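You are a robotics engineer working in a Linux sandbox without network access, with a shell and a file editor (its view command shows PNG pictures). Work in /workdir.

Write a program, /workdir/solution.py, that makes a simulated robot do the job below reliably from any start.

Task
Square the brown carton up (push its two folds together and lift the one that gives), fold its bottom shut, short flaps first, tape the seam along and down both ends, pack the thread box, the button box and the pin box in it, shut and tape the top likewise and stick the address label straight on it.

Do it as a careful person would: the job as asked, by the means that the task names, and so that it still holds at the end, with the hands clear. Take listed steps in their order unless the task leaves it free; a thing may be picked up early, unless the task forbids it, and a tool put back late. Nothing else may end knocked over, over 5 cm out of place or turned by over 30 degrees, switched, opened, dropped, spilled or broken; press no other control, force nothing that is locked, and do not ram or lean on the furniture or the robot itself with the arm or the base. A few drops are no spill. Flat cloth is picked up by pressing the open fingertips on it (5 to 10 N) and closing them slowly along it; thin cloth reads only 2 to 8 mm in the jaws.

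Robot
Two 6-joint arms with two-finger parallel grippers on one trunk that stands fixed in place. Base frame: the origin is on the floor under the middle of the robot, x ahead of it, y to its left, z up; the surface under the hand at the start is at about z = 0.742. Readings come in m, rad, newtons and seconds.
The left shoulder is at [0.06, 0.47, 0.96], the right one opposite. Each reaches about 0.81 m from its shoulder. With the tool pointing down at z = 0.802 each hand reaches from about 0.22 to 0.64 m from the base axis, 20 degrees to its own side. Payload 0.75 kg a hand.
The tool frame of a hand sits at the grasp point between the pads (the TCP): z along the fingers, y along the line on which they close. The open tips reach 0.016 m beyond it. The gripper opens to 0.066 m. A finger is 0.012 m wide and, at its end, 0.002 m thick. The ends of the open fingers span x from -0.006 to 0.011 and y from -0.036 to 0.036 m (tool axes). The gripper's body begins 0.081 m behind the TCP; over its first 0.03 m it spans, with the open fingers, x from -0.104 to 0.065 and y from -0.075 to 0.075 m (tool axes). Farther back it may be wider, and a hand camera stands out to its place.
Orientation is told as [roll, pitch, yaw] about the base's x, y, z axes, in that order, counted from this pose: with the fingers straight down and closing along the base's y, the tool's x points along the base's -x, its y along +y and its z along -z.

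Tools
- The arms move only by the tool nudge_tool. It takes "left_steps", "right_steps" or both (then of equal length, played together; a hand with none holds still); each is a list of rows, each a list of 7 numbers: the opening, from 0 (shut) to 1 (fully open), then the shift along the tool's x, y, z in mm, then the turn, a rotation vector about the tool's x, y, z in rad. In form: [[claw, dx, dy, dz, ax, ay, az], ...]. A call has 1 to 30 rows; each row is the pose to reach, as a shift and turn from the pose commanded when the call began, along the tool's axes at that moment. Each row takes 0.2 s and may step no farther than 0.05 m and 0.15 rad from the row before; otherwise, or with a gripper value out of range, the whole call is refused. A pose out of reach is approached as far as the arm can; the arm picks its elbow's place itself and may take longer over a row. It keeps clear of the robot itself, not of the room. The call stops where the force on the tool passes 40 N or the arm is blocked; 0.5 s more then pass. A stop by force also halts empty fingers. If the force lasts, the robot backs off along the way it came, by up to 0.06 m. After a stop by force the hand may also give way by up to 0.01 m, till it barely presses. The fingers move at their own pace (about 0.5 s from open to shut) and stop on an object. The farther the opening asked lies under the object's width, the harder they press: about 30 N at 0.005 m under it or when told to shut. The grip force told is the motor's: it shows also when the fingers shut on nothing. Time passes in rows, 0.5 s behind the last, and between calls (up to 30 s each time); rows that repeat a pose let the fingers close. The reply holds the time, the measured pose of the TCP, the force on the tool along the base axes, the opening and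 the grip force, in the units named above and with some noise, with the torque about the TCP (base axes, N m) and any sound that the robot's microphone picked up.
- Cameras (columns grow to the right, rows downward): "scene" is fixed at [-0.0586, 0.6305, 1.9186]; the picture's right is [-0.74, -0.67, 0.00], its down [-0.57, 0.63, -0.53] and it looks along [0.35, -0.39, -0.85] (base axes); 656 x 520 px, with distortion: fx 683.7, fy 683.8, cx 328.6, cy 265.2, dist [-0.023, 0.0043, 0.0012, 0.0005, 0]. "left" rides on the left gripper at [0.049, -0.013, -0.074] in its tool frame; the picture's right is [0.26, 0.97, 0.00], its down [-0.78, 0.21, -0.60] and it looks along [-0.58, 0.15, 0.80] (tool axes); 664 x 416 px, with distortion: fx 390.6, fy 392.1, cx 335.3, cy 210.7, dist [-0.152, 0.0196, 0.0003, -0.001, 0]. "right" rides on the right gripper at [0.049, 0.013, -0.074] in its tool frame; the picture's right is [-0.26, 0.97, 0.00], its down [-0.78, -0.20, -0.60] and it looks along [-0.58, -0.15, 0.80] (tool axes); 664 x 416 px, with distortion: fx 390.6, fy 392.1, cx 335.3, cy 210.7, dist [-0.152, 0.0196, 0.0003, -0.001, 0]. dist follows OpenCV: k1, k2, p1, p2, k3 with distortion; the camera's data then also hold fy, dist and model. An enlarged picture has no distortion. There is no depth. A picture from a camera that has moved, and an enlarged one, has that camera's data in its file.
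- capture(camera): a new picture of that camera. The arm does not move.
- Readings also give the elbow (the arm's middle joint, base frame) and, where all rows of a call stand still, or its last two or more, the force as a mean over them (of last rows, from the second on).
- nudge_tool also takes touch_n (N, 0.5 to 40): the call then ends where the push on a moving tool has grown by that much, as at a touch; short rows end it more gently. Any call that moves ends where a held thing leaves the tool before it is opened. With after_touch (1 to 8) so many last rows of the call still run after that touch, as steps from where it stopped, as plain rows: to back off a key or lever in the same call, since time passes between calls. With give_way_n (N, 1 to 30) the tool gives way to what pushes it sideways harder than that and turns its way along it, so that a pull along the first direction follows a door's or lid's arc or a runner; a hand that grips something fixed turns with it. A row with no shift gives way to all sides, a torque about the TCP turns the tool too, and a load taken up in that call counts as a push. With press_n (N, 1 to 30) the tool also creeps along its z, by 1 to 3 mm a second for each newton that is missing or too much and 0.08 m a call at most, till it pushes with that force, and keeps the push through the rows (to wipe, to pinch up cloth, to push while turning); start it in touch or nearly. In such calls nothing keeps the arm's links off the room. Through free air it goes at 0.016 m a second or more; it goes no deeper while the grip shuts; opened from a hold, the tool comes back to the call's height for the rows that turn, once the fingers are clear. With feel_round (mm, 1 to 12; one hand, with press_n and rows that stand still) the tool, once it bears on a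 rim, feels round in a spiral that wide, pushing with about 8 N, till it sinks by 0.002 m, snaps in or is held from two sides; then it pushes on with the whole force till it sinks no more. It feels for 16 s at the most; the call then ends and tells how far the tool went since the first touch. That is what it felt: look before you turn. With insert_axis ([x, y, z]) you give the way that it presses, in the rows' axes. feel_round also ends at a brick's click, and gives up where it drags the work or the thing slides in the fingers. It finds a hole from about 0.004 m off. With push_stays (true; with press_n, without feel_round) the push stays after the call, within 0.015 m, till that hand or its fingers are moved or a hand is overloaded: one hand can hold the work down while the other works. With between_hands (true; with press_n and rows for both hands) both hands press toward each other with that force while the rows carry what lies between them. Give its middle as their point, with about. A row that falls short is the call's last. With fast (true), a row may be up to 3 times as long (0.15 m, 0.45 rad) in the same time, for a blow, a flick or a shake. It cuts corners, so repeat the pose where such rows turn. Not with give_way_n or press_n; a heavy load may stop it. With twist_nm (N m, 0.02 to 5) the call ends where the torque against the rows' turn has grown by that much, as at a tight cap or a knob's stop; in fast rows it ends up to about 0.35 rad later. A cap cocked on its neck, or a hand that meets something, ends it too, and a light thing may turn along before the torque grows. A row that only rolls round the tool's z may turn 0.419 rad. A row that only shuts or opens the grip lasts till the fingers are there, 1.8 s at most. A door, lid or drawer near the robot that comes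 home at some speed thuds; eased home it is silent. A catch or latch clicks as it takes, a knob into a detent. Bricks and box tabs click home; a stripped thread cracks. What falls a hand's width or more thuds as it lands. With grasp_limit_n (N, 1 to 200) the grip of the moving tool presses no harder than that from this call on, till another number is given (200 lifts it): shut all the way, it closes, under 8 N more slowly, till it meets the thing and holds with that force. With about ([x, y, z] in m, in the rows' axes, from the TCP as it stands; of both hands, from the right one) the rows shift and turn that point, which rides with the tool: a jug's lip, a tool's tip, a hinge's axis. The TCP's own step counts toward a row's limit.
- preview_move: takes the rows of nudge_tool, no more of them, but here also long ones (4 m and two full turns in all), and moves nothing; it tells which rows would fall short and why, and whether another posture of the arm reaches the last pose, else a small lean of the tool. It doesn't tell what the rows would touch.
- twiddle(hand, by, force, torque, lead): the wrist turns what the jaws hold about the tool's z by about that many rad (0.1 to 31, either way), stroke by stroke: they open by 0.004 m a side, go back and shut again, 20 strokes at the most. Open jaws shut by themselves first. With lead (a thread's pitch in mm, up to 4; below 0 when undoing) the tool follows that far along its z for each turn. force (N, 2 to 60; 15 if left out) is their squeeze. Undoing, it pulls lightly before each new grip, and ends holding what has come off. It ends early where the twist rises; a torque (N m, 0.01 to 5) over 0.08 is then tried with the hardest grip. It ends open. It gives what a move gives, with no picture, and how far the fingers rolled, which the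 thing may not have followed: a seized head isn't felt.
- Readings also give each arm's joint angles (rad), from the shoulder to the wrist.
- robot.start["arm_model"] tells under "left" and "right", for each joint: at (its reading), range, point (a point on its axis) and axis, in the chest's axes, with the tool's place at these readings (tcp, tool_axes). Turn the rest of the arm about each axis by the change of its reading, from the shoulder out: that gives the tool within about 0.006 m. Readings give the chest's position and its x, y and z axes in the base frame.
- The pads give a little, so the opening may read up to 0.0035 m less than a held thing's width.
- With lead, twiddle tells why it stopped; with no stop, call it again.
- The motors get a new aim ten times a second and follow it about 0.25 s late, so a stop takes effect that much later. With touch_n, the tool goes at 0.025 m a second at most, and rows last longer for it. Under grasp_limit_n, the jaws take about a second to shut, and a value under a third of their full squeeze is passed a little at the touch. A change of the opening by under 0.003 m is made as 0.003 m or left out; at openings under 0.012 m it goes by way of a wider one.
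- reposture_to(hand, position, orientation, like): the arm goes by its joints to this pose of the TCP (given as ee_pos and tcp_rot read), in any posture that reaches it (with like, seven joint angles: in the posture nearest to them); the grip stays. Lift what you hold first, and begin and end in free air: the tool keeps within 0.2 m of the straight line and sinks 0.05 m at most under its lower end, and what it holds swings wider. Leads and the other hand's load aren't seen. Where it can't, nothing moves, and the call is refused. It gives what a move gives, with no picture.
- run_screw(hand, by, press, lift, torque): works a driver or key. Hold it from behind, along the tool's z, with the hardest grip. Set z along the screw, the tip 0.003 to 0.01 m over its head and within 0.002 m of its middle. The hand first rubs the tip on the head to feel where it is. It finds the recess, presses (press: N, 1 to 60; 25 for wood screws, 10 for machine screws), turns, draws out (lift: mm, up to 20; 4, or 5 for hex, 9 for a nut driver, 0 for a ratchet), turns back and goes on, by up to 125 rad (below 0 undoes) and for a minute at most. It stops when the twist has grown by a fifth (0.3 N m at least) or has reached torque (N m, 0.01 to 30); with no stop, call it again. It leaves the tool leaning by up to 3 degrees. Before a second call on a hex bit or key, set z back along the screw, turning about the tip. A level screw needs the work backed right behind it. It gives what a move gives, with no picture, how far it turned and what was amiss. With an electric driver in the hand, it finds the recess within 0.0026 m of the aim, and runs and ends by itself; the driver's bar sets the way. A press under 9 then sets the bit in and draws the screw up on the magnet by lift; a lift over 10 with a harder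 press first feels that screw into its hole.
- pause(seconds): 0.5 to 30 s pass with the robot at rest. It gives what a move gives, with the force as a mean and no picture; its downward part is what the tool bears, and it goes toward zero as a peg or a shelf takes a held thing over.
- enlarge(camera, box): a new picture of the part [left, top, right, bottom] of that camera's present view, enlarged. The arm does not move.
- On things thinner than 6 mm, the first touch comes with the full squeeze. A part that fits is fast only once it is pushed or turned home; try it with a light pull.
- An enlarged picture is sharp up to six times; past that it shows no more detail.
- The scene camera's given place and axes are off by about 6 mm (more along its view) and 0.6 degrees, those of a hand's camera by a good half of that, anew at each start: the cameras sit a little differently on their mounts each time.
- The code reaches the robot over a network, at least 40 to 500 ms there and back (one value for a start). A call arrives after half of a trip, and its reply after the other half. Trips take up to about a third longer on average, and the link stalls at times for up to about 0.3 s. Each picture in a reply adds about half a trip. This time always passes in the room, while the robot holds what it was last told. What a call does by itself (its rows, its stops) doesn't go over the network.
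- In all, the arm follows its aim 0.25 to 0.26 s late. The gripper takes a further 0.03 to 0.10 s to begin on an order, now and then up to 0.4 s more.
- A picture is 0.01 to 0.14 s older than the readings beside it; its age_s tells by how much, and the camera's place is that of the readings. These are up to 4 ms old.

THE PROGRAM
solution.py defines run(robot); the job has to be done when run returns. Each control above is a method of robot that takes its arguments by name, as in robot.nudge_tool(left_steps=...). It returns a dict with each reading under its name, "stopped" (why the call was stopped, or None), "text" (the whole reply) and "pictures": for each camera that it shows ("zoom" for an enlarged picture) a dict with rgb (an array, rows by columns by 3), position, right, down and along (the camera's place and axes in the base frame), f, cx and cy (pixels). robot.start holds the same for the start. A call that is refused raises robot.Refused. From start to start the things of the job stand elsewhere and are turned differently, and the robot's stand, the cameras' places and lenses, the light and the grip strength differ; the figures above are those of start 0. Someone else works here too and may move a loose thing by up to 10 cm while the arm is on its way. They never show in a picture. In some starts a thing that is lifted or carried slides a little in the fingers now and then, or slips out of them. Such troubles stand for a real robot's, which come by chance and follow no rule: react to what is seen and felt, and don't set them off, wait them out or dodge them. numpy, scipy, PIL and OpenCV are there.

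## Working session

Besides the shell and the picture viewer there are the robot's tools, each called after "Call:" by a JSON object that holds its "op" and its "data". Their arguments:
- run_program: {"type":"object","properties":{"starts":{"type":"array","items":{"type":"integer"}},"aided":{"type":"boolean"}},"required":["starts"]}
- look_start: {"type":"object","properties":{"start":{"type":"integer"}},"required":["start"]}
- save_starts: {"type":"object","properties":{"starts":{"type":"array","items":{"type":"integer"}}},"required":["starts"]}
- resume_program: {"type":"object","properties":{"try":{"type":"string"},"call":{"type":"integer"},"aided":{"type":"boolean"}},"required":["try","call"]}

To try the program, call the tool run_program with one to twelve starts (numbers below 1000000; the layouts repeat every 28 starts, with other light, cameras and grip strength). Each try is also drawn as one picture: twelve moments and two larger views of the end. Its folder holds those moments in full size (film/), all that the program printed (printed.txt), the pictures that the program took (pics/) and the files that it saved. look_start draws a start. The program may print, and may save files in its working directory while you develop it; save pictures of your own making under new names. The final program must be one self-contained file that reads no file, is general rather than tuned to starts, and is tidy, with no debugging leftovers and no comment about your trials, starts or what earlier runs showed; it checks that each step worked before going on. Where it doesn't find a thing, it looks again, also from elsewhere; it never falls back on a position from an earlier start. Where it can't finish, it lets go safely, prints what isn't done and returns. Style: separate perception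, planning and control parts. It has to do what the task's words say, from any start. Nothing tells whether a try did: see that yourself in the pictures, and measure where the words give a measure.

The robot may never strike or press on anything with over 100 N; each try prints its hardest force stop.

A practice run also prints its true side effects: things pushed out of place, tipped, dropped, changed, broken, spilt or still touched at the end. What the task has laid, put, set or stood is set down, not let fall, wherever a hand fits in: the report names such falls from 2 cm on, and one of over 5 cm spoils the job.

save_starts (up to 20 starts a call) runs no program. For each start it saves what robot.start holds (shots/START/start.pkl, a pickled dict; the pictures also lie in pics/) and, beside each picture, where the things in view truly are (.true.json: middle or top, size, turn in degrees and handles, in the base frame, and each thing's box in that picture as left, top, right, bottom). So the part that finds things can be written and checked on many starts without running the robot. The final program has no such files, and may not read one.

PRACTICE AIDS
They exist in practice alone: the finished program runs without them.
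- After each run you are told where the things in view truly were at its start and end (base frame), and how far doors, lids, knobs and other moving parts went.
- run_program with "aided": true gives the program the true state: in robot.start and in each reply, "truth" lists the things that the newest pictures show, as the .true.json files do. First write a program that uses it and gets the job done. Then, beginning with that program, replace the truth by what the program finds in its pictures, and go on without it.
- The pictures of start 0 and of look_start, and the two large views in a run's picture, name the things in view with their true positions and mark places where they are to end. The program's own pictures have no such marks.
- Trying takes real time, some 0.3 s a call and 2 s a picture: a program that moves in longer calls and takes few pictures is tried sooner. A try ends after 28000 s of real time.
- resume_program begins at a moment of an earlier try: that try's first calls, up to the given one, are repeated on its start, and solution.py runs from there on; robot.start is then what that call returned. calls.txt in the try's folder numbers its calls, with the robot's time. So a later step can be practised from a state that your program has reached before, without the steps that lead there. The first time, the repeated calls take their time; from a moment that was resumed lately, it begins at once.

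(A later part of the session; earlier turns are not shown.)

View /workdir/view/m0.png

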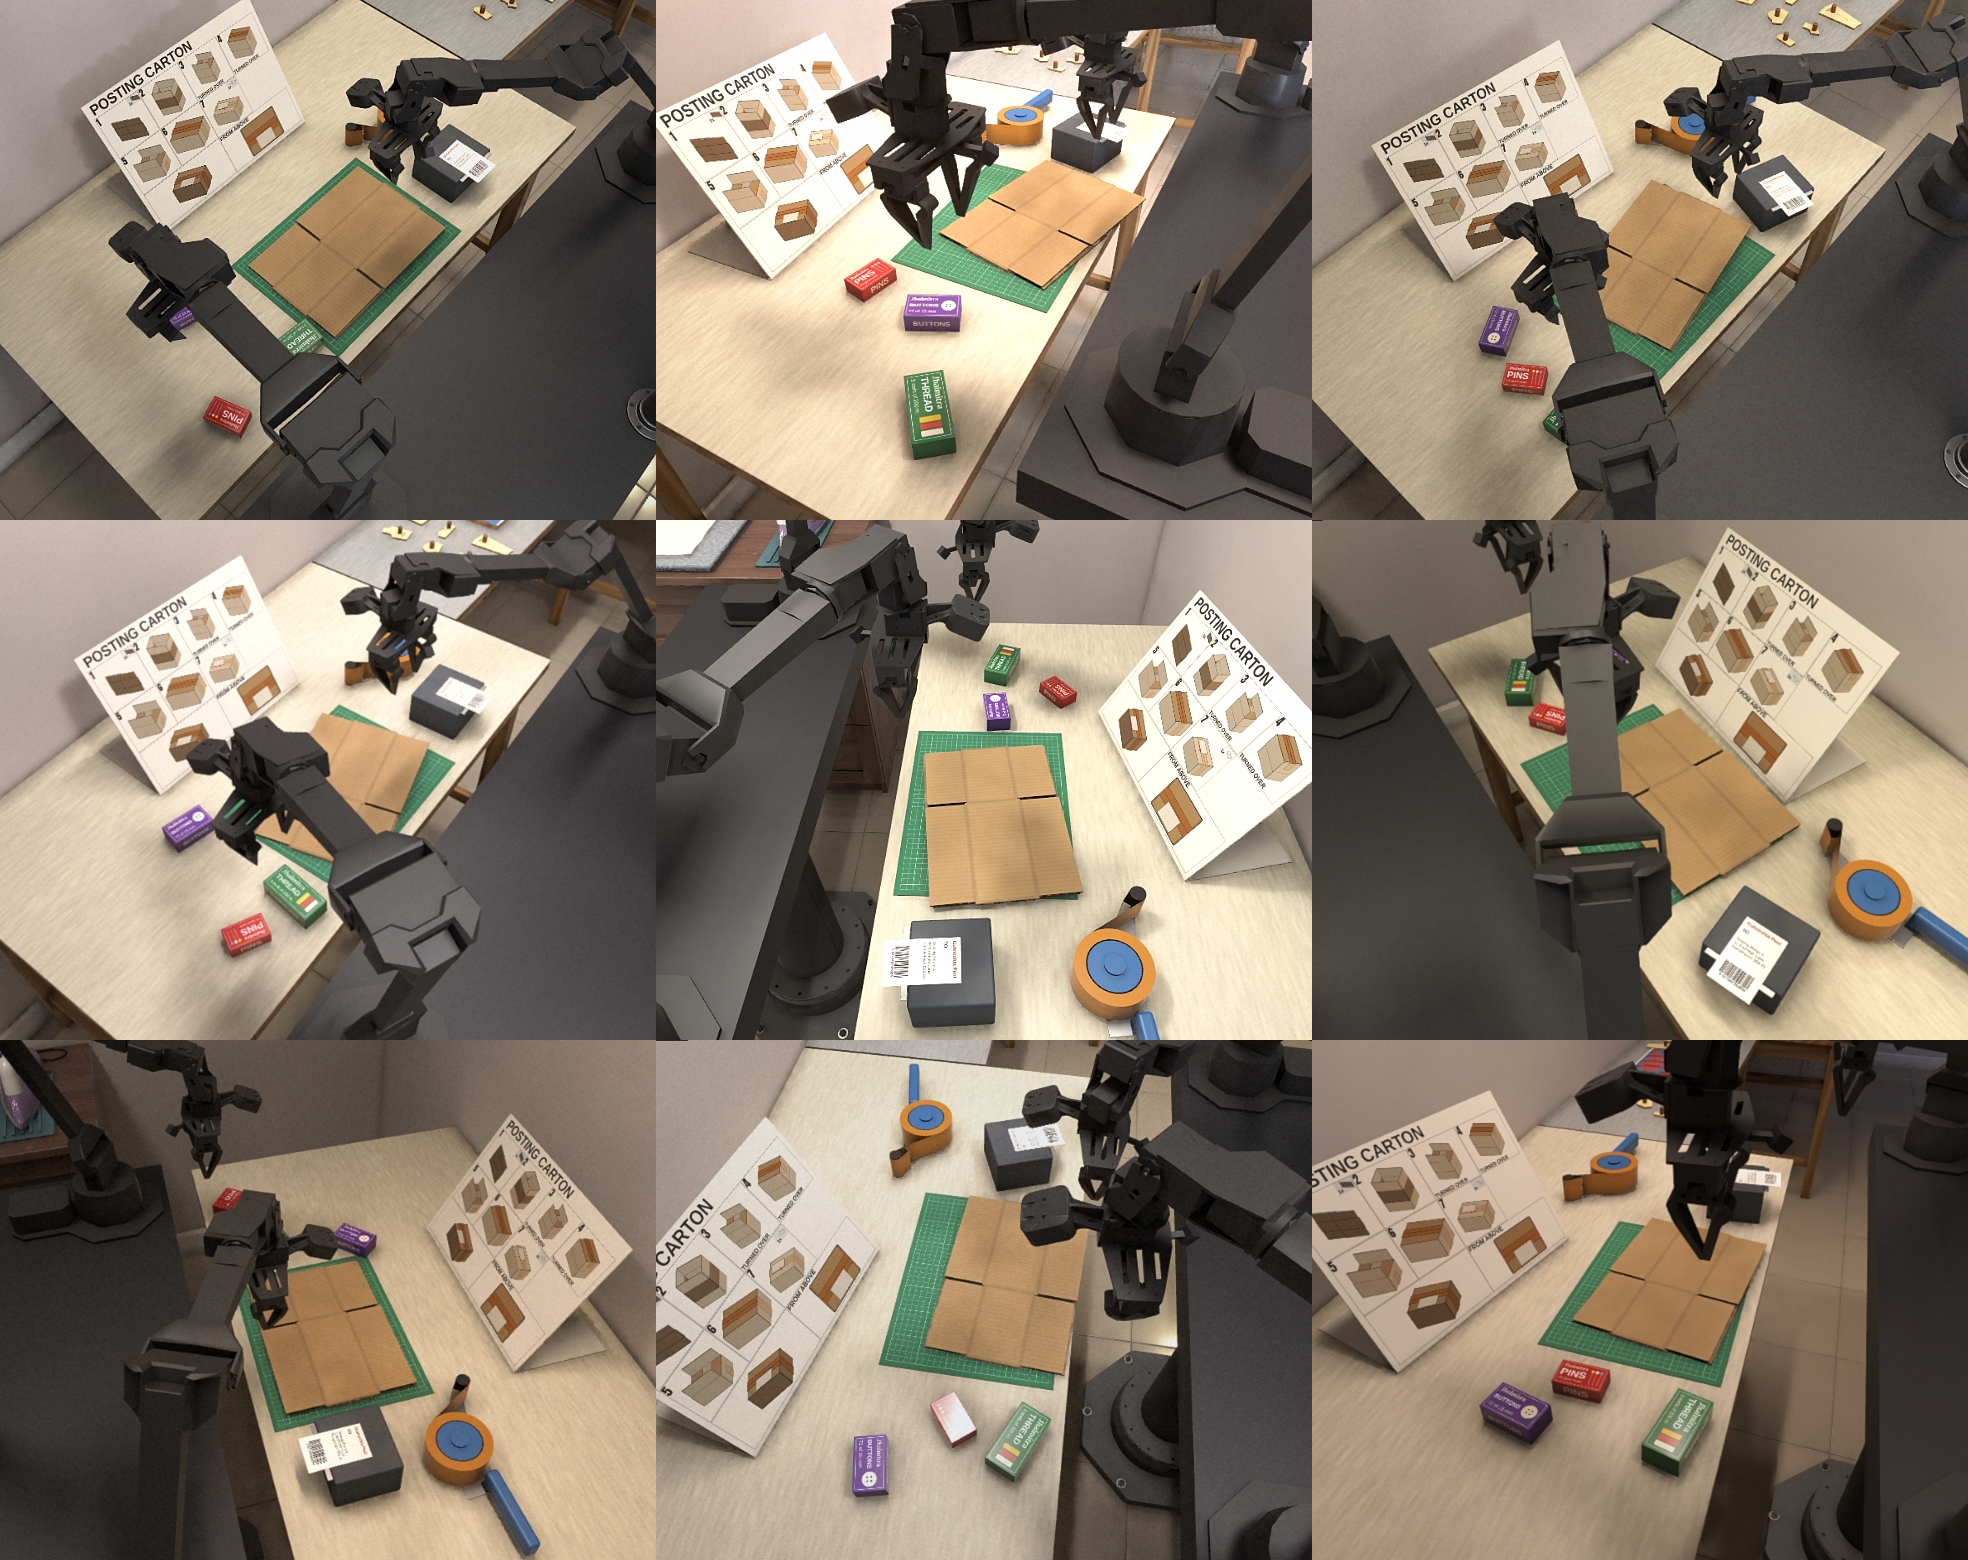

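```bash
cd /workdir && cat > dev/tab.py <<'E'
import json,glob,pickle
for s in range(28):
    T={}
    for c in ['scene','left','right']:
        for t in json.load(open(f'shots/{s}/pics/000_{c}.true.json'))['things']: T[t['name']]=t
    o=f'{s:2d} '
    for n,a in [('brown carton','C'),('label feeder','F'),('blue tape gun','G'),('carton leaflet','L'),('thread box','t'),('button box','b'),('pin box','p')]:
        t=T.get(n)
        o+= f"{a}({t['centre'][0]:.2f},{t['centre'][1]:.2f},{t['yaw']:.0f}) " if t else ''
    print(o, [n for n in T if not n.startswith('brown carton') and n not in ('label feeder','blue tape gun','carton leaflet','thread box','button box','pin box','address label')], T['brown carton']['size'])
E
python3 dev/tab.py
python3 - <<'E'
from PIL import Image
W=Image.new('RGB',(492*4,390*5))
for i in range(19):
    W.paste(Image.open(f'/workdir/shots/{9+i}/pics/000_scene.png').resize((492,390)),((i%4)*492,(i//4)*390))
W.save(f'/workdir/view/m1.png')
E
```

```text
 0 C(0.41,0.12,-90) F(0.38,-0.24,-90) G(0.55,-0.31,93) t(0.34,0.29,83) b(0.54,0.36,-105) p(0.33,0.46,19)  [] [0.2, 0.096, 0.004]
 1 C(0.38,0.12,-104) F(0.38,-0.21,-103) G(0.56,-0.27,83) t(0.33,0.54,128) b(0.42,0.38,-155) p(0.55,0.36,-104)  [] [0.2, 0.096, 0.004]
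 2 C(0.42,0.04,-80) F(0.35,-0.29,-110) G(0.59,-0.37,73) t(0.34,0.32,-84) b(0.55,0.29,119) p(0.45,0.33,-145)  [] [0.2, 0.096, 0.004]
 3 C(0.39,0.11,-76) F(0.35,-0.25,-89) G(0.55,-0.36,97) t(0.34,0.30,171) b(0.58,0.30,-103) p(0.36,0.40,62)  [] [0.2, 0.096, 0.004]
 4 C(0.47,0.04,-82) t(0.49,0.40,72) b(0.47,0.24,97) p(0.61,0.31,127)  [] [0.2, 0.096, 0.004]
 5 C(0.47,0.10,-90) F(0.38,-0.27,-70) t(0.36,0.42,-123) b(0.52,0.37,-177) p(0.36,0.30,126)  [] [0.2, 0.096, 0.004]
 6 C(0.41,0.17,-90) F(0.38,-0.19,-90) t(0.37,0.40,104) b(0.54,0.32,-49) p(0.31,0.53,-128)  [] [0.2, 0.096, 0.004]
 7 C(0.47,0.11,-94) F(0.49,-0.24,-69) t(0.41,0.34,65) b(0.62,0.41,104) p(0.52,0.32,-51)  [] [0.2, 0.096, 0.004]
 8 C(0.50,0.09,-96) F(0.44,-0.27,-83) t(0.40,0.34,79) b(0.62,0.38,168) p(0.56,0.30,-179)  [] [0.2, 0.096, 0.004]
 9 C(0.41,0.12,-90) t(0.35,0.34,-160) b(0.54,0.32,105) p(0.45,0.44,-121)  [] [0.2, 0.096, 0.004]
10 C(0.37,0.14,-18) F(0.34,-0.23,-88) t(0.39,0.38,1) b(0.54,0.38,-103) p(0.30,0.49,-93)  [] [0.2, 0.096, 0.004]
11 C(0.42,0.10,-102) F(0.35,-0.26,-114) t(0.33,0.37,-145) b(0.55,0.34,-131) p(0.44,0.34,-115)  [] [0.2, 0.096, 0.004]
12 C(0.30,0.06,-84) F(0.34,-0.33,-87) L(0.73,0.05,-78) t(0.39,0.27,-172) b(0.34,0.38,145) p(0.51,0.28,97)  [] [0.2, 0.096, 0.004]
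13 C(0.40,0.15,2) F(0.37,-0.21,-117) t(0.38,0.37,-45) b(0.61,0.35,-111) p(0.41,0.52,100)  [] [0.2, 0.096, 0.004]
14 C(0.43,0.20,-111) F(0.34,-0.17,-89) t(0.33,0.44,5) b(0.52,0.50,72) p(0.42,0.56,-161)  [] [0.2, 0.096, 0.004]
15 C(0.46,0.07,-90) F(0.39,-0.33,-98) t(0.41,0.30,-29) b(0.64,0.26,-46) p(0.38,0.45,-121)  [] [0.2, 0.096, 0.004]
16 C(0.43,0.17,-93) F(0.38,-0.20,-96) t(0.30,0.38,69) b(0.30,0.49,-89) p(0.43,0.39,-114)  [] [0.2, 0.096, 0.004]
17 C(0.42,0.21,-97) F(0.35,-0.19,-106) G(0.61,-0.23,107) t(0.35,0.42,0) b(0.46,0.40,-73) p(0.42,0.55,112)  [] [0.2, 0.096, 0.004]
18 C(0.42,0.08,-54) F(0.34,-0.28,-78) t(0.51,0.44,28) b(0.38,0.29,-117) p(0.38,0.43,41)  [] [0.2, 0.096, 0.004]
19 C(0.39,0.09,-95) t(0.51,0.37,-41) b(0.34,0.32,-120) p(0.31,0.44,114)  [] [0.2, 0.096, 0.004]
20 C(0.43,0.07,-111) F(0.36,-0.25,-119) L(0.77,0.18,-94) t(0.41,0.32,95) b(0.53,0.34,-68) p(0.46,0.45,63)  [] [0.2, 0.096, 0.004]
21 C(0.46,0.11,-89) t(0.60,0.34,9) b(0.49,0.41,-100) p(0.42,0.32,-156)  [] [0.2, 0.096, 0.004]
22 C(0.39,0.09,-84) F(0.36,-0.29,-104) G(0.56,-0.31,95) t(0.33,0.35,-16) b(0.61,0.26,-163) p(0.46,0.35,-94)  [] [0.2, 0.096, 0.004]
23 C(0.41,0.07,-90) F(0.38,-0.29,-90) G(0.55,-0.36,93) t(0.34,0.25,-3) b(0.47,0.34,122) p(0.37,0.34,-129)  [] [0.2, 0.096, 0.004]
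24 C(0.47,0.08,-95) F(0.45,-0.24,-86) t(0.46,0.34,-37) b(0.51,0.44,-15) p(0.68,0.29,172)  [] [0.2, 0.096, 0.004]
25 C(0.46,0.03,-95) F(0.40,-0.31,-74) t(0.39,0.35,-7) b(0.60,0.26,-153) p(0.47,0.25,-164)  [] [0.2, 0.096, 0.004]
26 C(0.44,0.05,-75) F(0.35,-0.31,-102) t(0.35,0.29,9) b(0.55,0.34,33) p(0.47,0.24,-168)  [] [0.2, 0.096, 0.004]
27 C(0.38,0.12,8) F(0.39,-0.25,-81) G(0.58,-0.29,103) t(0.44,0.40,-102) b(0.54,0.40,-161) p(0.29,0.45,-80)  [] [0.2, 0.096, 0.004]
```

View /workdir/view/m1.png

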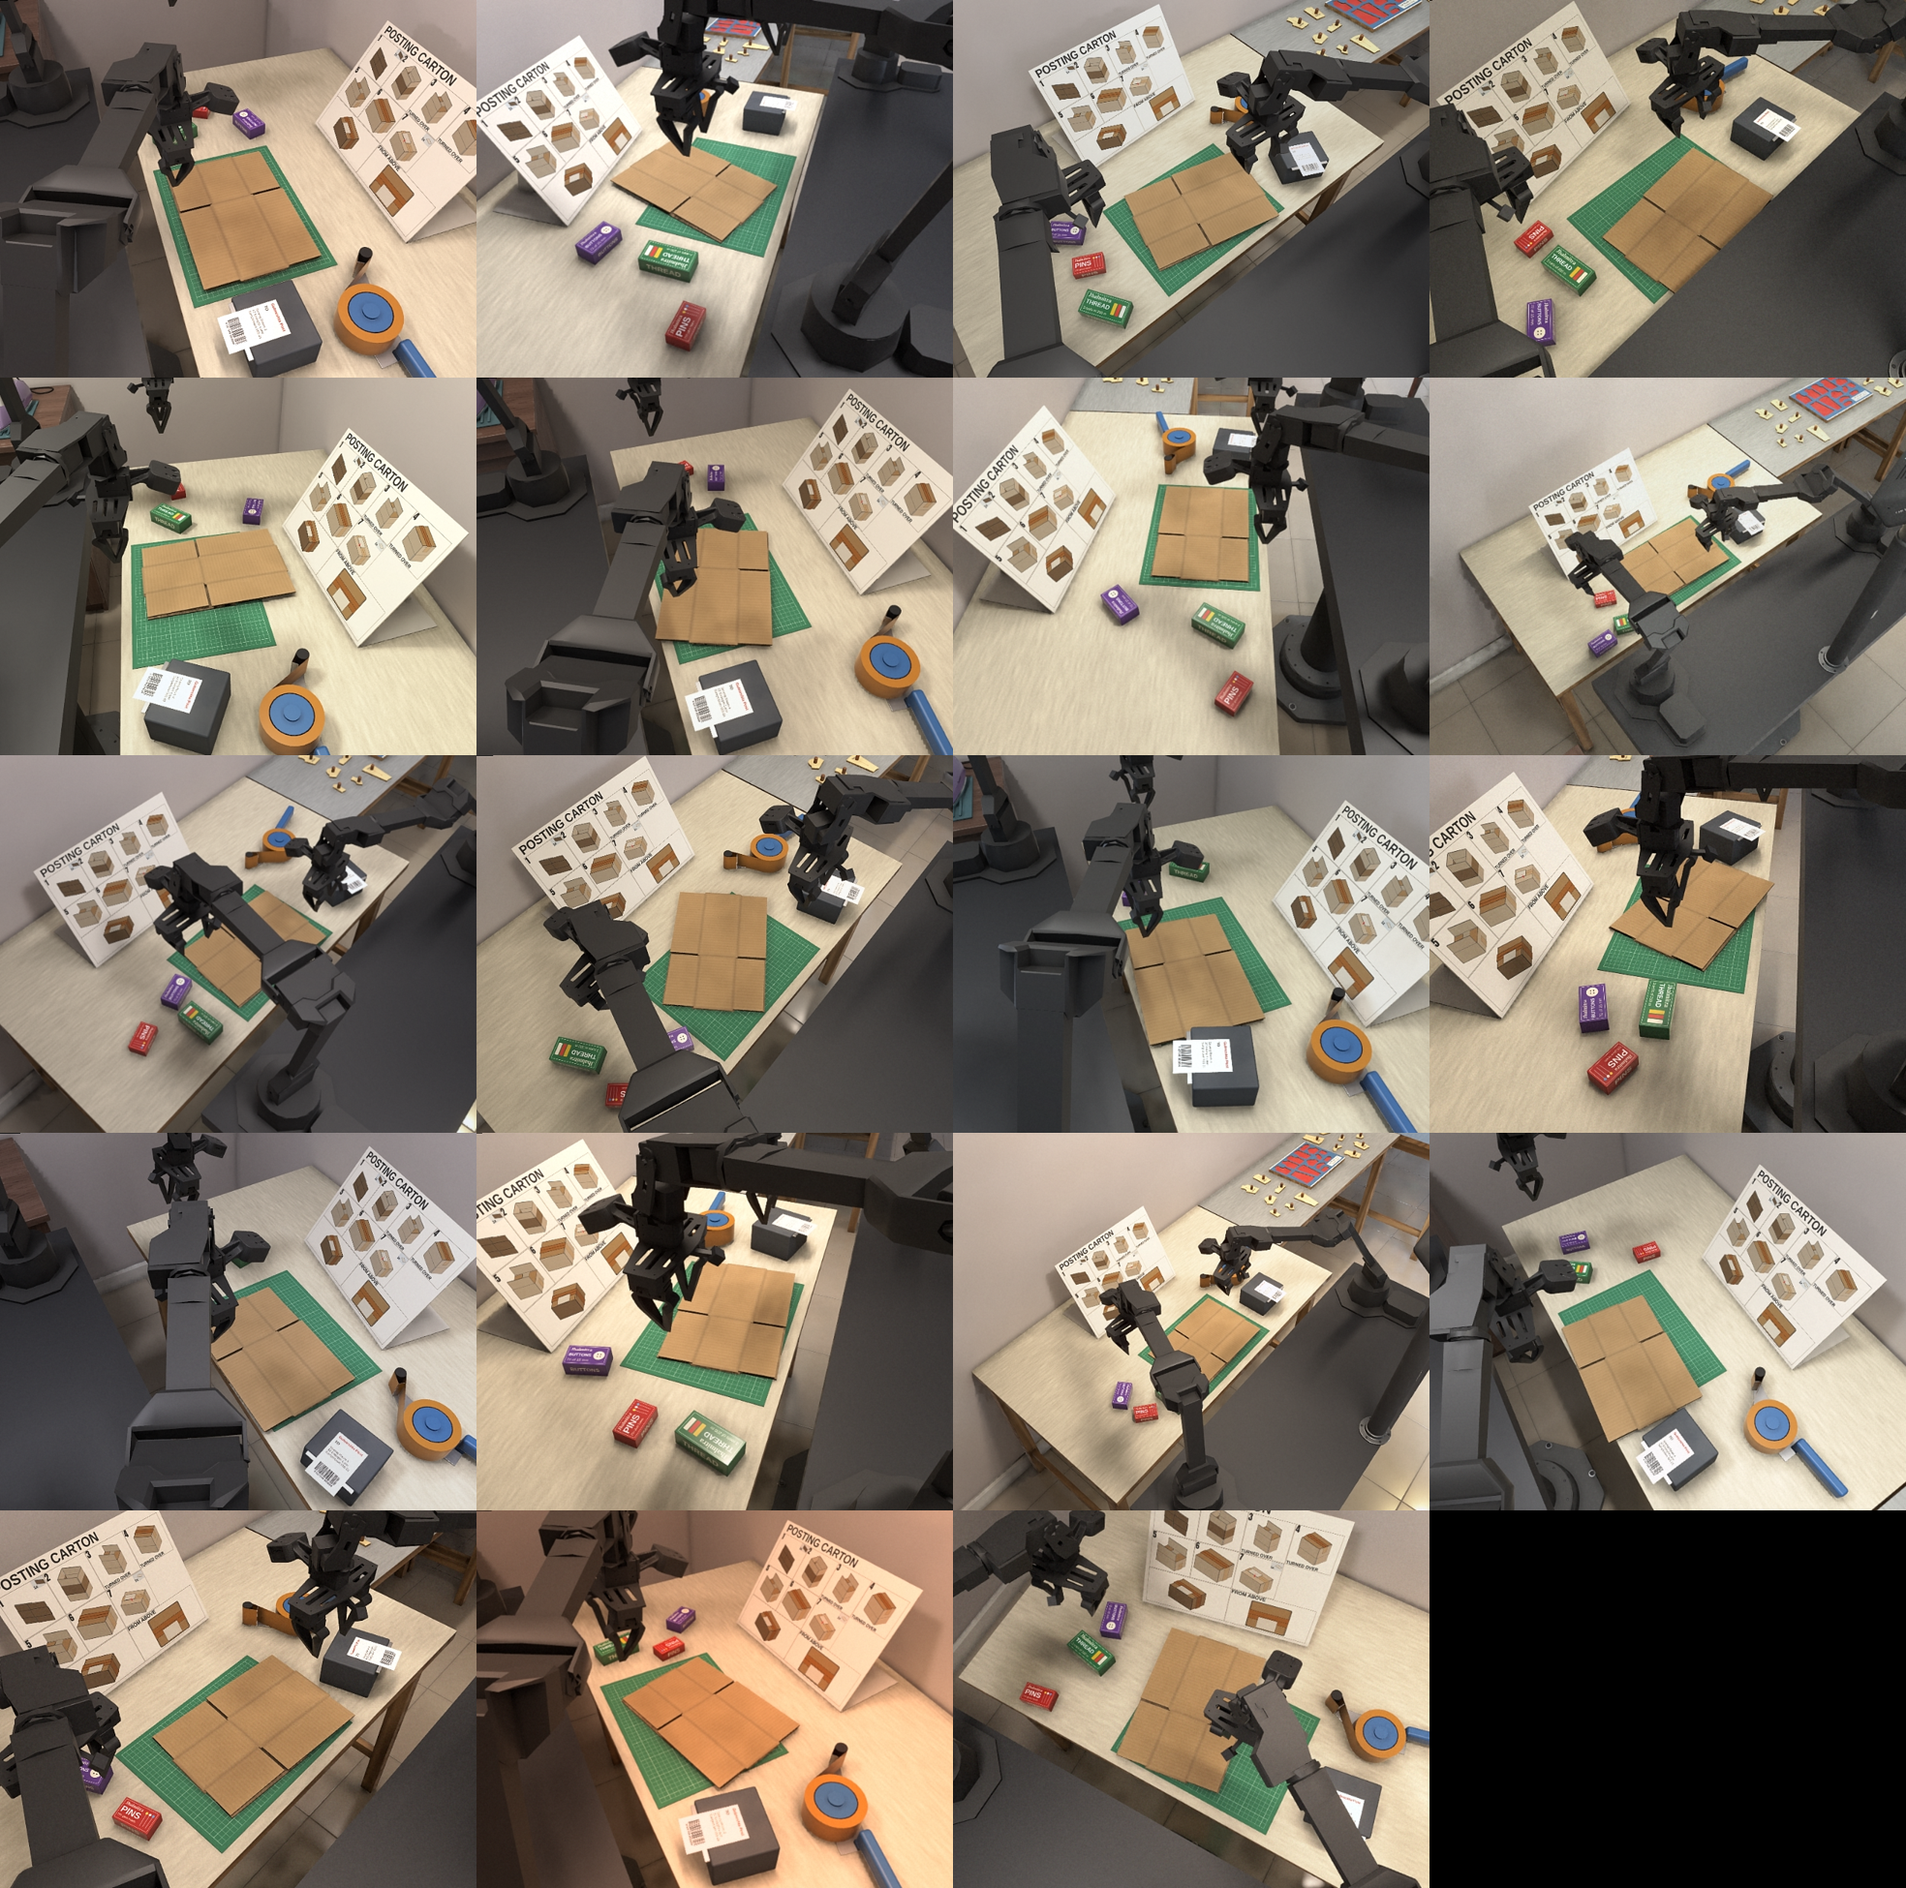

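```bash
cd /workdir && cat > solution.py <<'E'
import numpy as np, time, os, sys
def run(robot):
    print(os.getcwd(), __file__, os.listdir('.'), sys.version)
    print([m for m in dir(robot) if not m.startswith('_')])
    print(robot.start.get('truth'))
    r=robot.nudge_tool(left_steps=[[1,0,20*i,-10*i,0,0,0] for i in range(1,8)], right_steps=[[1,0,-20*i,-10*i,0,0,0] for i in range(1,8)])
    print(r['text']); print(list(r.keys())); print(list(r['pictures'].keys()))
    r=robot.capture(camera='scene')
    print(r['text'])
    for box in ([430,60,560,163],[520,120,656,228],[430,150,560,253],[480,220,620,331],[400,360,530,520],[220,390,350,490]):
        r=robot.enlarge(camera='scene',box=box)
    print(r['text'])
    print({k:v for k,v in r['pictures']['zoom'].items() if k!='rgb'}, r['pictures']['zoom']['rgb'].shape)
    r=robot.preview_move(left_steps=[[1,-400,0,0,0,0,0]])
    print(r)
E
```

```text
(no output)
```

Call:
{"op": "run_program", "data": {"starts": [4], "aided": true}}

```text
start 4: the program ran to its end; ended at 4 s after 9 calls; force stops 0; side effects: none; picture: runs/003_start4/film.png
truly, at the start (base frame, m): brown carton middle [0.466, 0.036, 0.744], turned -82.0 degrees; thread box middle [0.488, 0.397, 0.757], turned 72.0 degrees; brown carton inside top [0.424, 0.031, 0.815], turned -82.0 degrees; button box middle [0.475, 0.237, 0.756], turned 97.0 degrees; pin box middle [0.607, 0.308, 0.753], turned 127.0 degrees; address label middle [0.385, -0.329, 0.815], turned -86.0 degrees; brown carton back bottom flap middle [0.401, -0.113, 0.753], turned to 0.0 degrees (shut 90.0, open 0.0); brown carton front bottom flap middle [0.383, 0.025, 0.744], turned to 0.0 degrees (shut 90.0, open 0.0); brown carton left bottom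 flap middle [0.383, 0.056, 0.75], turned to 0.0 degrees (shut 90.0, open 0.0); brown carton right bottom flap middle [0.409, -0.143, 0.746], turned to -0.0 degrees (shut 90.0, open 0.0); brown carton back wall middle [0.484, -0.102, 0.753], turned to 178.0 degrees (shut 90.0, open 0.0); brown carton left wall middle [0.462, 0.066, 0.75], turned to 2.0 degrees (shut 90.0, open 0.0); brown carton right wall middle [0.488, -0.132, 0.746], turned to 2.0 degrees (shut 90.0, open 0.0); brown carton back top flap middle [0.568, -0.091, 0.753], turned to 0.0 degrees (shut 90.0, open 0.0); brown carton left top flap middle [0.541, 0.077, 0.75], turned to 0.0 degrees (shut 90.0, open 0.0); brown carton front top flap middle [0.549, 0.047, 0.744], turned to 0.0 degrees (shut 90.0, open 0.0)
truly, at the end (base frame, m): brown carton middle [0.466, 0.036, 0.744], turned -82.0 degrees; thread box middle [0.488, 0.397, 0.757], turned 72.0 degrees; brown carton inside top [0.424, 0.031, 0.815], turned -82.0 degrees; button box middle [0.475, 0.237, 0.756], turned 97.0 degrees; pin box middle [0.607, 0.308, 0.753], turned 127.0 degrees; address label middle [0.385, -0.329, 0.815], turned -86.0 degrees; brown carton back bottom flap middle [0.401, -0.113, 0.753], turned to 0.0 degrees (shut 90.0, open 0.0); brown carton right bottom flap middle [0.409, -0.143, 0.746], turned to -0.0 degrees (shut 90.0, open 0.0); label feeder middle [0.418, -0.327, 0.777], turned -86.0 degrees; brown carton back wall middle [0.484, -0.102, 0.753], turned to 178.0 degrees (shut 90.0, open 0.0); brown carton right wall middle [0.488, -0.132, 0.746], turned to 2.0 degrees (shut 90.0, open 0.0); brown carton front bottom flap middle [0.383, 0.025, 0.744], turned to 0.0 degrees (shut 90.0, open 0.0); brown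 carton right top flap middle [0.568, -0.122, 0.746], turned to -0.0 degrees (shut 90.0, open 0.0); brown carton back top flap middle [0.568, -0.091, 0.753], turned to 0.0 degrees (shut 90.0, open 0.0); brown carton left bottom flap middle [0.383, 0.056, 0.75], turned to 0.0 degrees (shut 90.0, open 0.0); brown carton left wall middle [0.462, 0.066, 0.75], turned to 2.0 degrees (shut 90.0, open 0.0)
truly, parts that move: brown carton back bottom flap turns from 90 (shut) to 0 (open) degrees: 0 at the start, 0 to 0 on the way, 0 at the end; brown carton front bottom flap turns from 90 (shut) to 0 (open) degrees: 0 at the start, 0 to 0 on the way, 0 at the end; brown carton left bottom flap turns from 90 (shut) to 0 (open) degrees: 0 at the start, 0 to 0 on the way, 0 at the end; brown carton right bottom flap turns from 90 (shut) to 0 (open) degrees: -0 at the start, -0 to -0 on the way, -0 at the end; brown carton back wall turns from 90 (shut) to 0 (open) degrees: 178 at the start, 178 to 178 on the way, 178 at the end; brown carton left wall turns from 90 (shut) to 0 (open) degrees: 2 at the start, 2 to 2 on the way, 2 at the end; brown carton right wall turns from 90 (shut) to 0 (open) degrees: 2 at the start, 2 to 2 on the way, 2 at the end; brown carton back top flap turns from 90 (shut) to 0 (open) degrees: 0 at the start, 0 to 0 on the way, 0 at the end
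tre': [0.475, 0.237, 0.756], 'size': [0.082, 0.048, 0.032], 'yaw': 97.0, 'tilt': 0, 'foot_top_z': [0.74, 0.772]}, {'name': 'pin box', 'centre': [0.607, 0.308, 0.753], 'size': [0.072, 0.044, 0.026], 'yaw': 127.0, 'tilt': 0, 'foot_top_z': [0.74, 0.766]}, {'name': 'address label', 'centre': [0.385, -0.329, 0.815], 'size': [0.062, 0.1, 0.0], 'yaw': -86.0, 'tilt': 0, 'foot_top_z': [0.814, 0.816]}, {'name': 'brown carton back bottom flap', 'centre': [0.401, -0.113, 0.753], 'handles': [[0.379, -0.149, 0.753]], 'moves': 'turns', 'axis': [0.13, -0.99, 0.0], 'pivot': [0.437, -0.109, 0.753], 'now': 0.0, 'shut_open': [90.0, 0.0]}, {'name': 'brown carton right bottom flap', 'centre': [0.409, -0.143, 0.746], 'handles': [[0.379, -0.124, 0.745]], 'moves': 'turns', 'axis': [-0.13, 0.99, -0.03], 'pivot': [0.445, -0.138, 0.746], 'now': -0.0, 'shut_open': [90.0, 0.0]}, {'name': 'label feeder', 'centre': [0.418, -0.327, 0.777], 'size': [0.12, 0.118, 0.075], 'yaw': -86.0, 'tilt': 0, 'foot_top_z': [0.74, 0.815]}, {'name': 'brown carton back wall', 'centre': [0.484, -0.102, 0.753], 'moves': 'turns', 'axis': [-0.99, -0.13, 0.0], 'pivot': [0.498, -0.201, 0.751], 'now': 178.0, 'shut_open': [90.0, 0.0]}, {'name': 'brown carton right wall', 'centre': [0.488, -0.132, 0.746], 'moves': 'turns', 'axis': [-0.99, -0.13, 0.0], 'pivot': [0.479, -0.063, 0.745], 'now': 2.0, 'shut_open': [90.0, 0.0]}, {'name': 'brown carton front bottom flap', 'centre': [0.383, 0.025, 0.744], 'handles': [[0.352, 0.054, 0.744]], 'moves': 'turns', 'axis': [-0.13, 0.99, 0.0], 'pivot': [0.418, 0.03, 0.744], 'now': 0.0, 'shut_open': [90.0, 0.0]}, {'name': 'brown carton right top flap', 'centre': [0.568, -0.122, 0.746], 'handles': [[0.595, -0.118, 0.746]], 'moves': 'turns', 'axis': [0.13, -0.99, 0.03], 'pivot': [0.532, -0.126, 0.746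], 'now': -0.0, 'shut_open': [90.0, 0.0]}, {'name': 'brown carton back top flap', 'centre': [0.568, -0.091, 0.753], 'handles': [[0.595, -0.088, 0.753]], 'moves': 'turns', 'axis': [-0.13, 0.99, 0.0], 'pivot': [0.532, -0.096, 0.753], 'now': 0.0, 'shut_open': [90.0, 0.0]}, {'name': 'brown carton left bottom flap', 'centre': [0.383, 0.056, 0.75], 'handles': [[0.359, 0.03, 0.751]], 'moves': 'turns', 'axis': [0.13, -0.99, 0.03], 'pivot': [0.418, 0.06, 0.75], 'now': 0.0, 'shut_open': [90.0, 0.0]}, {'name': 'brown carton left wall', 'centre': [0.462, 0.066, 0.75], 'moves': 'turns', 'axis': [-0.99, -0.13, 0.0], 'pivot': [0.471, -0.003, 0.751], 'now': 2.0, 'shut_open': [90.0, 0.0]}], 'pictures': {}}
```

```bash
cd /workdir && ls -R runs | head -50 && cut -c1-700 runs/003_start4/printed.txt && cat runs/003_start4/calls.txt
```

```text
runs:
003_start4

runs/003_start4:
calls.txt
film
film.png
pics
printed.txt
solution.py

runs/003_start4/film:
00_0s.png
01_0s.png
02_0s.png
03_2s.png
04_2s.png
05_2s.png
06_2s.png
07_2s.png
08_2s.png
09_4s.png
10_4s.png
11_4s.png

runs/003_start4/pics:
000_left.json
000_left.png
000_right.json
000_right.png
000_scene.json
000_scene.png
002_scene.json
002_scene.png
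003_zoom.json
003_zoom.png
004_zoom.json
004_zoom.png
005_zoom.json
005_zoom.png
006_zoom.json
006_zoom.png
007_zoom.json
007_zoom.png
008_zoom.json
008_zoom.png
/workdir/runs/003_start4 solution.py ['.link', 'solution.py', 'printed.txt', 'pics'] 3.13.15 (main, Aug  5 2026, 12:25:43) [GCC 15.3.0]
['Refused', 'start']
[{'name': 'brown carton', 'centre': [0.466, 0.036, 0.744], 'size': [0.2, 0.096, 0.004], 'yaw': -82.0, 'tilt': 0, 'foot_top_z': [0.742, 0.745]}, {'name': 'thread box', 'centre': [0.488, 0.397, 0.757], 'size': [0.105, 0.052, 0.034], 'yaw': 72.0, 'tilt': 0, 'foot_top_z': [0.74, 0.774]}, {'name': 'brown carton inside', 'top': [0.424, 0.031, 0.815], 'size': [0.188, 0.128], 'yaw': -82.0}, {'name': 'button box', 'centre': [0.475, 0.237, 0.756], 'size': [0.082, 0.048, 0.032], 'yaw': 97.0, 'tilt': 0, 'foot_top_z': [0.74, 0.772]}, {'name': 'pin box', 'centre': [0.607, 0.308, 0.753], 'size': [0.072, 0.044, 0.026], 'yaw': 127.0, 'tilt': 0, 'foot_top_z': [0.74, 0.766]}, {'name': 'address label', 'centre'
time_s: 2.0
left_ee_pos: [0.4284, 0.4666, 1.0419]
left_tcp_rot: [-0.002, 0.033, 0.0]
left_contact_force: [1.2, 0.7, -6.1]
left_wrist_torque: [0.12, -0.3, 0.04]
left_grip_width: 0.066
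left_finger_force: 0.0
left_joint angles: [0.009, 0.052, 0.0, 1.569, 0.002, 1.555, 0.007]
left_elbow: [0.135, 0.4691, 1.2559]
right_ee_pos: [0.3515, -0.1803, 1.0935]
right_tcp_rot: [-0.014, 0.009, 0.003]
right_contact_force: [8.5, 9.4, 3.7]
right_wrist_torque: [0.27, -0.2, -0.05]
right_grip_width: 0.066
right_finger_force: 0.1
right_joint angles: [0.784, 0.202, 0.0, 1.197, -0.002, 1.759, 0.778]
right_elbow: [0.144, -0.3861, 1.2419]
left joints allow a turn about the tool's z of: [2.967, -2.967]
right joints allow a turn about the tool's z of: [2.269, -3.84]
chest position: [-0.0002, -0.0, 0.9599]
chest axes: [[1.0, 0.0, 0.0], [0.0, 1.0, 0.0], [0.0, 0.0, 1.0]]
['stopped', 'text', 'time_s', 'left_ee_pos', 'left_tcp_rot', 'left_contact_force', 'left_wrist_torque', 'left_grip_width', 'left_finger_force', 'left_joint angles', 'left_elbow', 'right_ee_pos', 'right_tcp_rot', 'right_contact_force', 'right_wrist_torque', 'right_grip_width', 'right_finger_force', 'right_joint angles', 'right_elbow', "left joints allow a turn about the tool's z of", "right joints allow a turn about the tool's z of", 'chest position', 'chest axes', 'truth', 'pictures']
[]
taken
5.03 times; it has an f, cx and cy of its own
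{'position': array([ 0.4793, -0.6216,  1.4909]), 'right': array([0.9999, 0.0125, 0.    ]), 'down': array([ 0.0094, -0.7509, -0.6604]), 'along': array([-0.0083,  0.6603, -0.751 ]), 'f': 2741.6, 'cx': 548.1, 'cy': -619.8, 'age_s': 0.062} (521, 656, 3)
{'stopped': None, 'text': 'left hand would fall short: row 1 (row 1: the arm is stretched; short by 0.24 m and 0.0 rad; no clear posture reaches the last pose from here)', 'left hand would fall short': 'row 1 (row 1: the arm is stretched; short by 0.24 m and 0.0 rad; no clear posture reaches the last pose from here)', 'truth': [{'name': 'brown carton', 'centre': [0.466, 0.036, 0.744], 'size': [0.2, 0.096, 0.004], 'yaw': -82.0, 'tilt': 0, 'foot_top_z': [0.742, 0.745]}, {'name': 'thread box', 'centre': [0.488, 0.397, 0.757], 'size': [0.105, 0.052, 0.034], 'yaw': 72.0, 'tilt': 0, 'foot_top_z': [0.74, 0.774]}, {'name': 'brown carton inside', 'top': [0.424, 0.031, 0.815], 'size': [0.188, 0.128], 
1 2.0 s nudge_tool
2 2.2 s capture
3 2.5 s enlarge
4 2.8 s enlarge
5 3.0 s enlarge
6 3.2 s enlarge
7 3.5 s enlarge
8 3.7 s enlarge
9 4.0 s preview_move
```

```bash
cd /workdir && cat > dev/mont.py <<'E'
import sys
from PIL import Image, ImageDraw
out=sys.argv[1]; n=int(sys.argv[2]); sc=float(sys.argv[3]); fs=sys.argv[4:]
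ims=[Image.open(f).convert('RGB') for f in fs]
ims=[i.resize((int(i.width*sc),int(i.height*sc)),Image.LANCZOS) for i in ims]
w=max(i.width for i in ims); h=max(i.height for i in ims)
W=Image.new('RGB',(w*n,h*((len(ims)+n-1)//n)))
for k,(i,f) in enumerate(zip(ims,fs)):
    ImageDraw.Draw(i).text((3,3),f.split('/')[-1],fill=(255,255,0))
    W.paste(i,((k%n)*w,(k//n)*h))
W.save(out)
E
python3 dev/mont.py view/a.png 3 1 runs/003_start4/pics/00[3-8]_zoom.png
```

```text
(no output)
```

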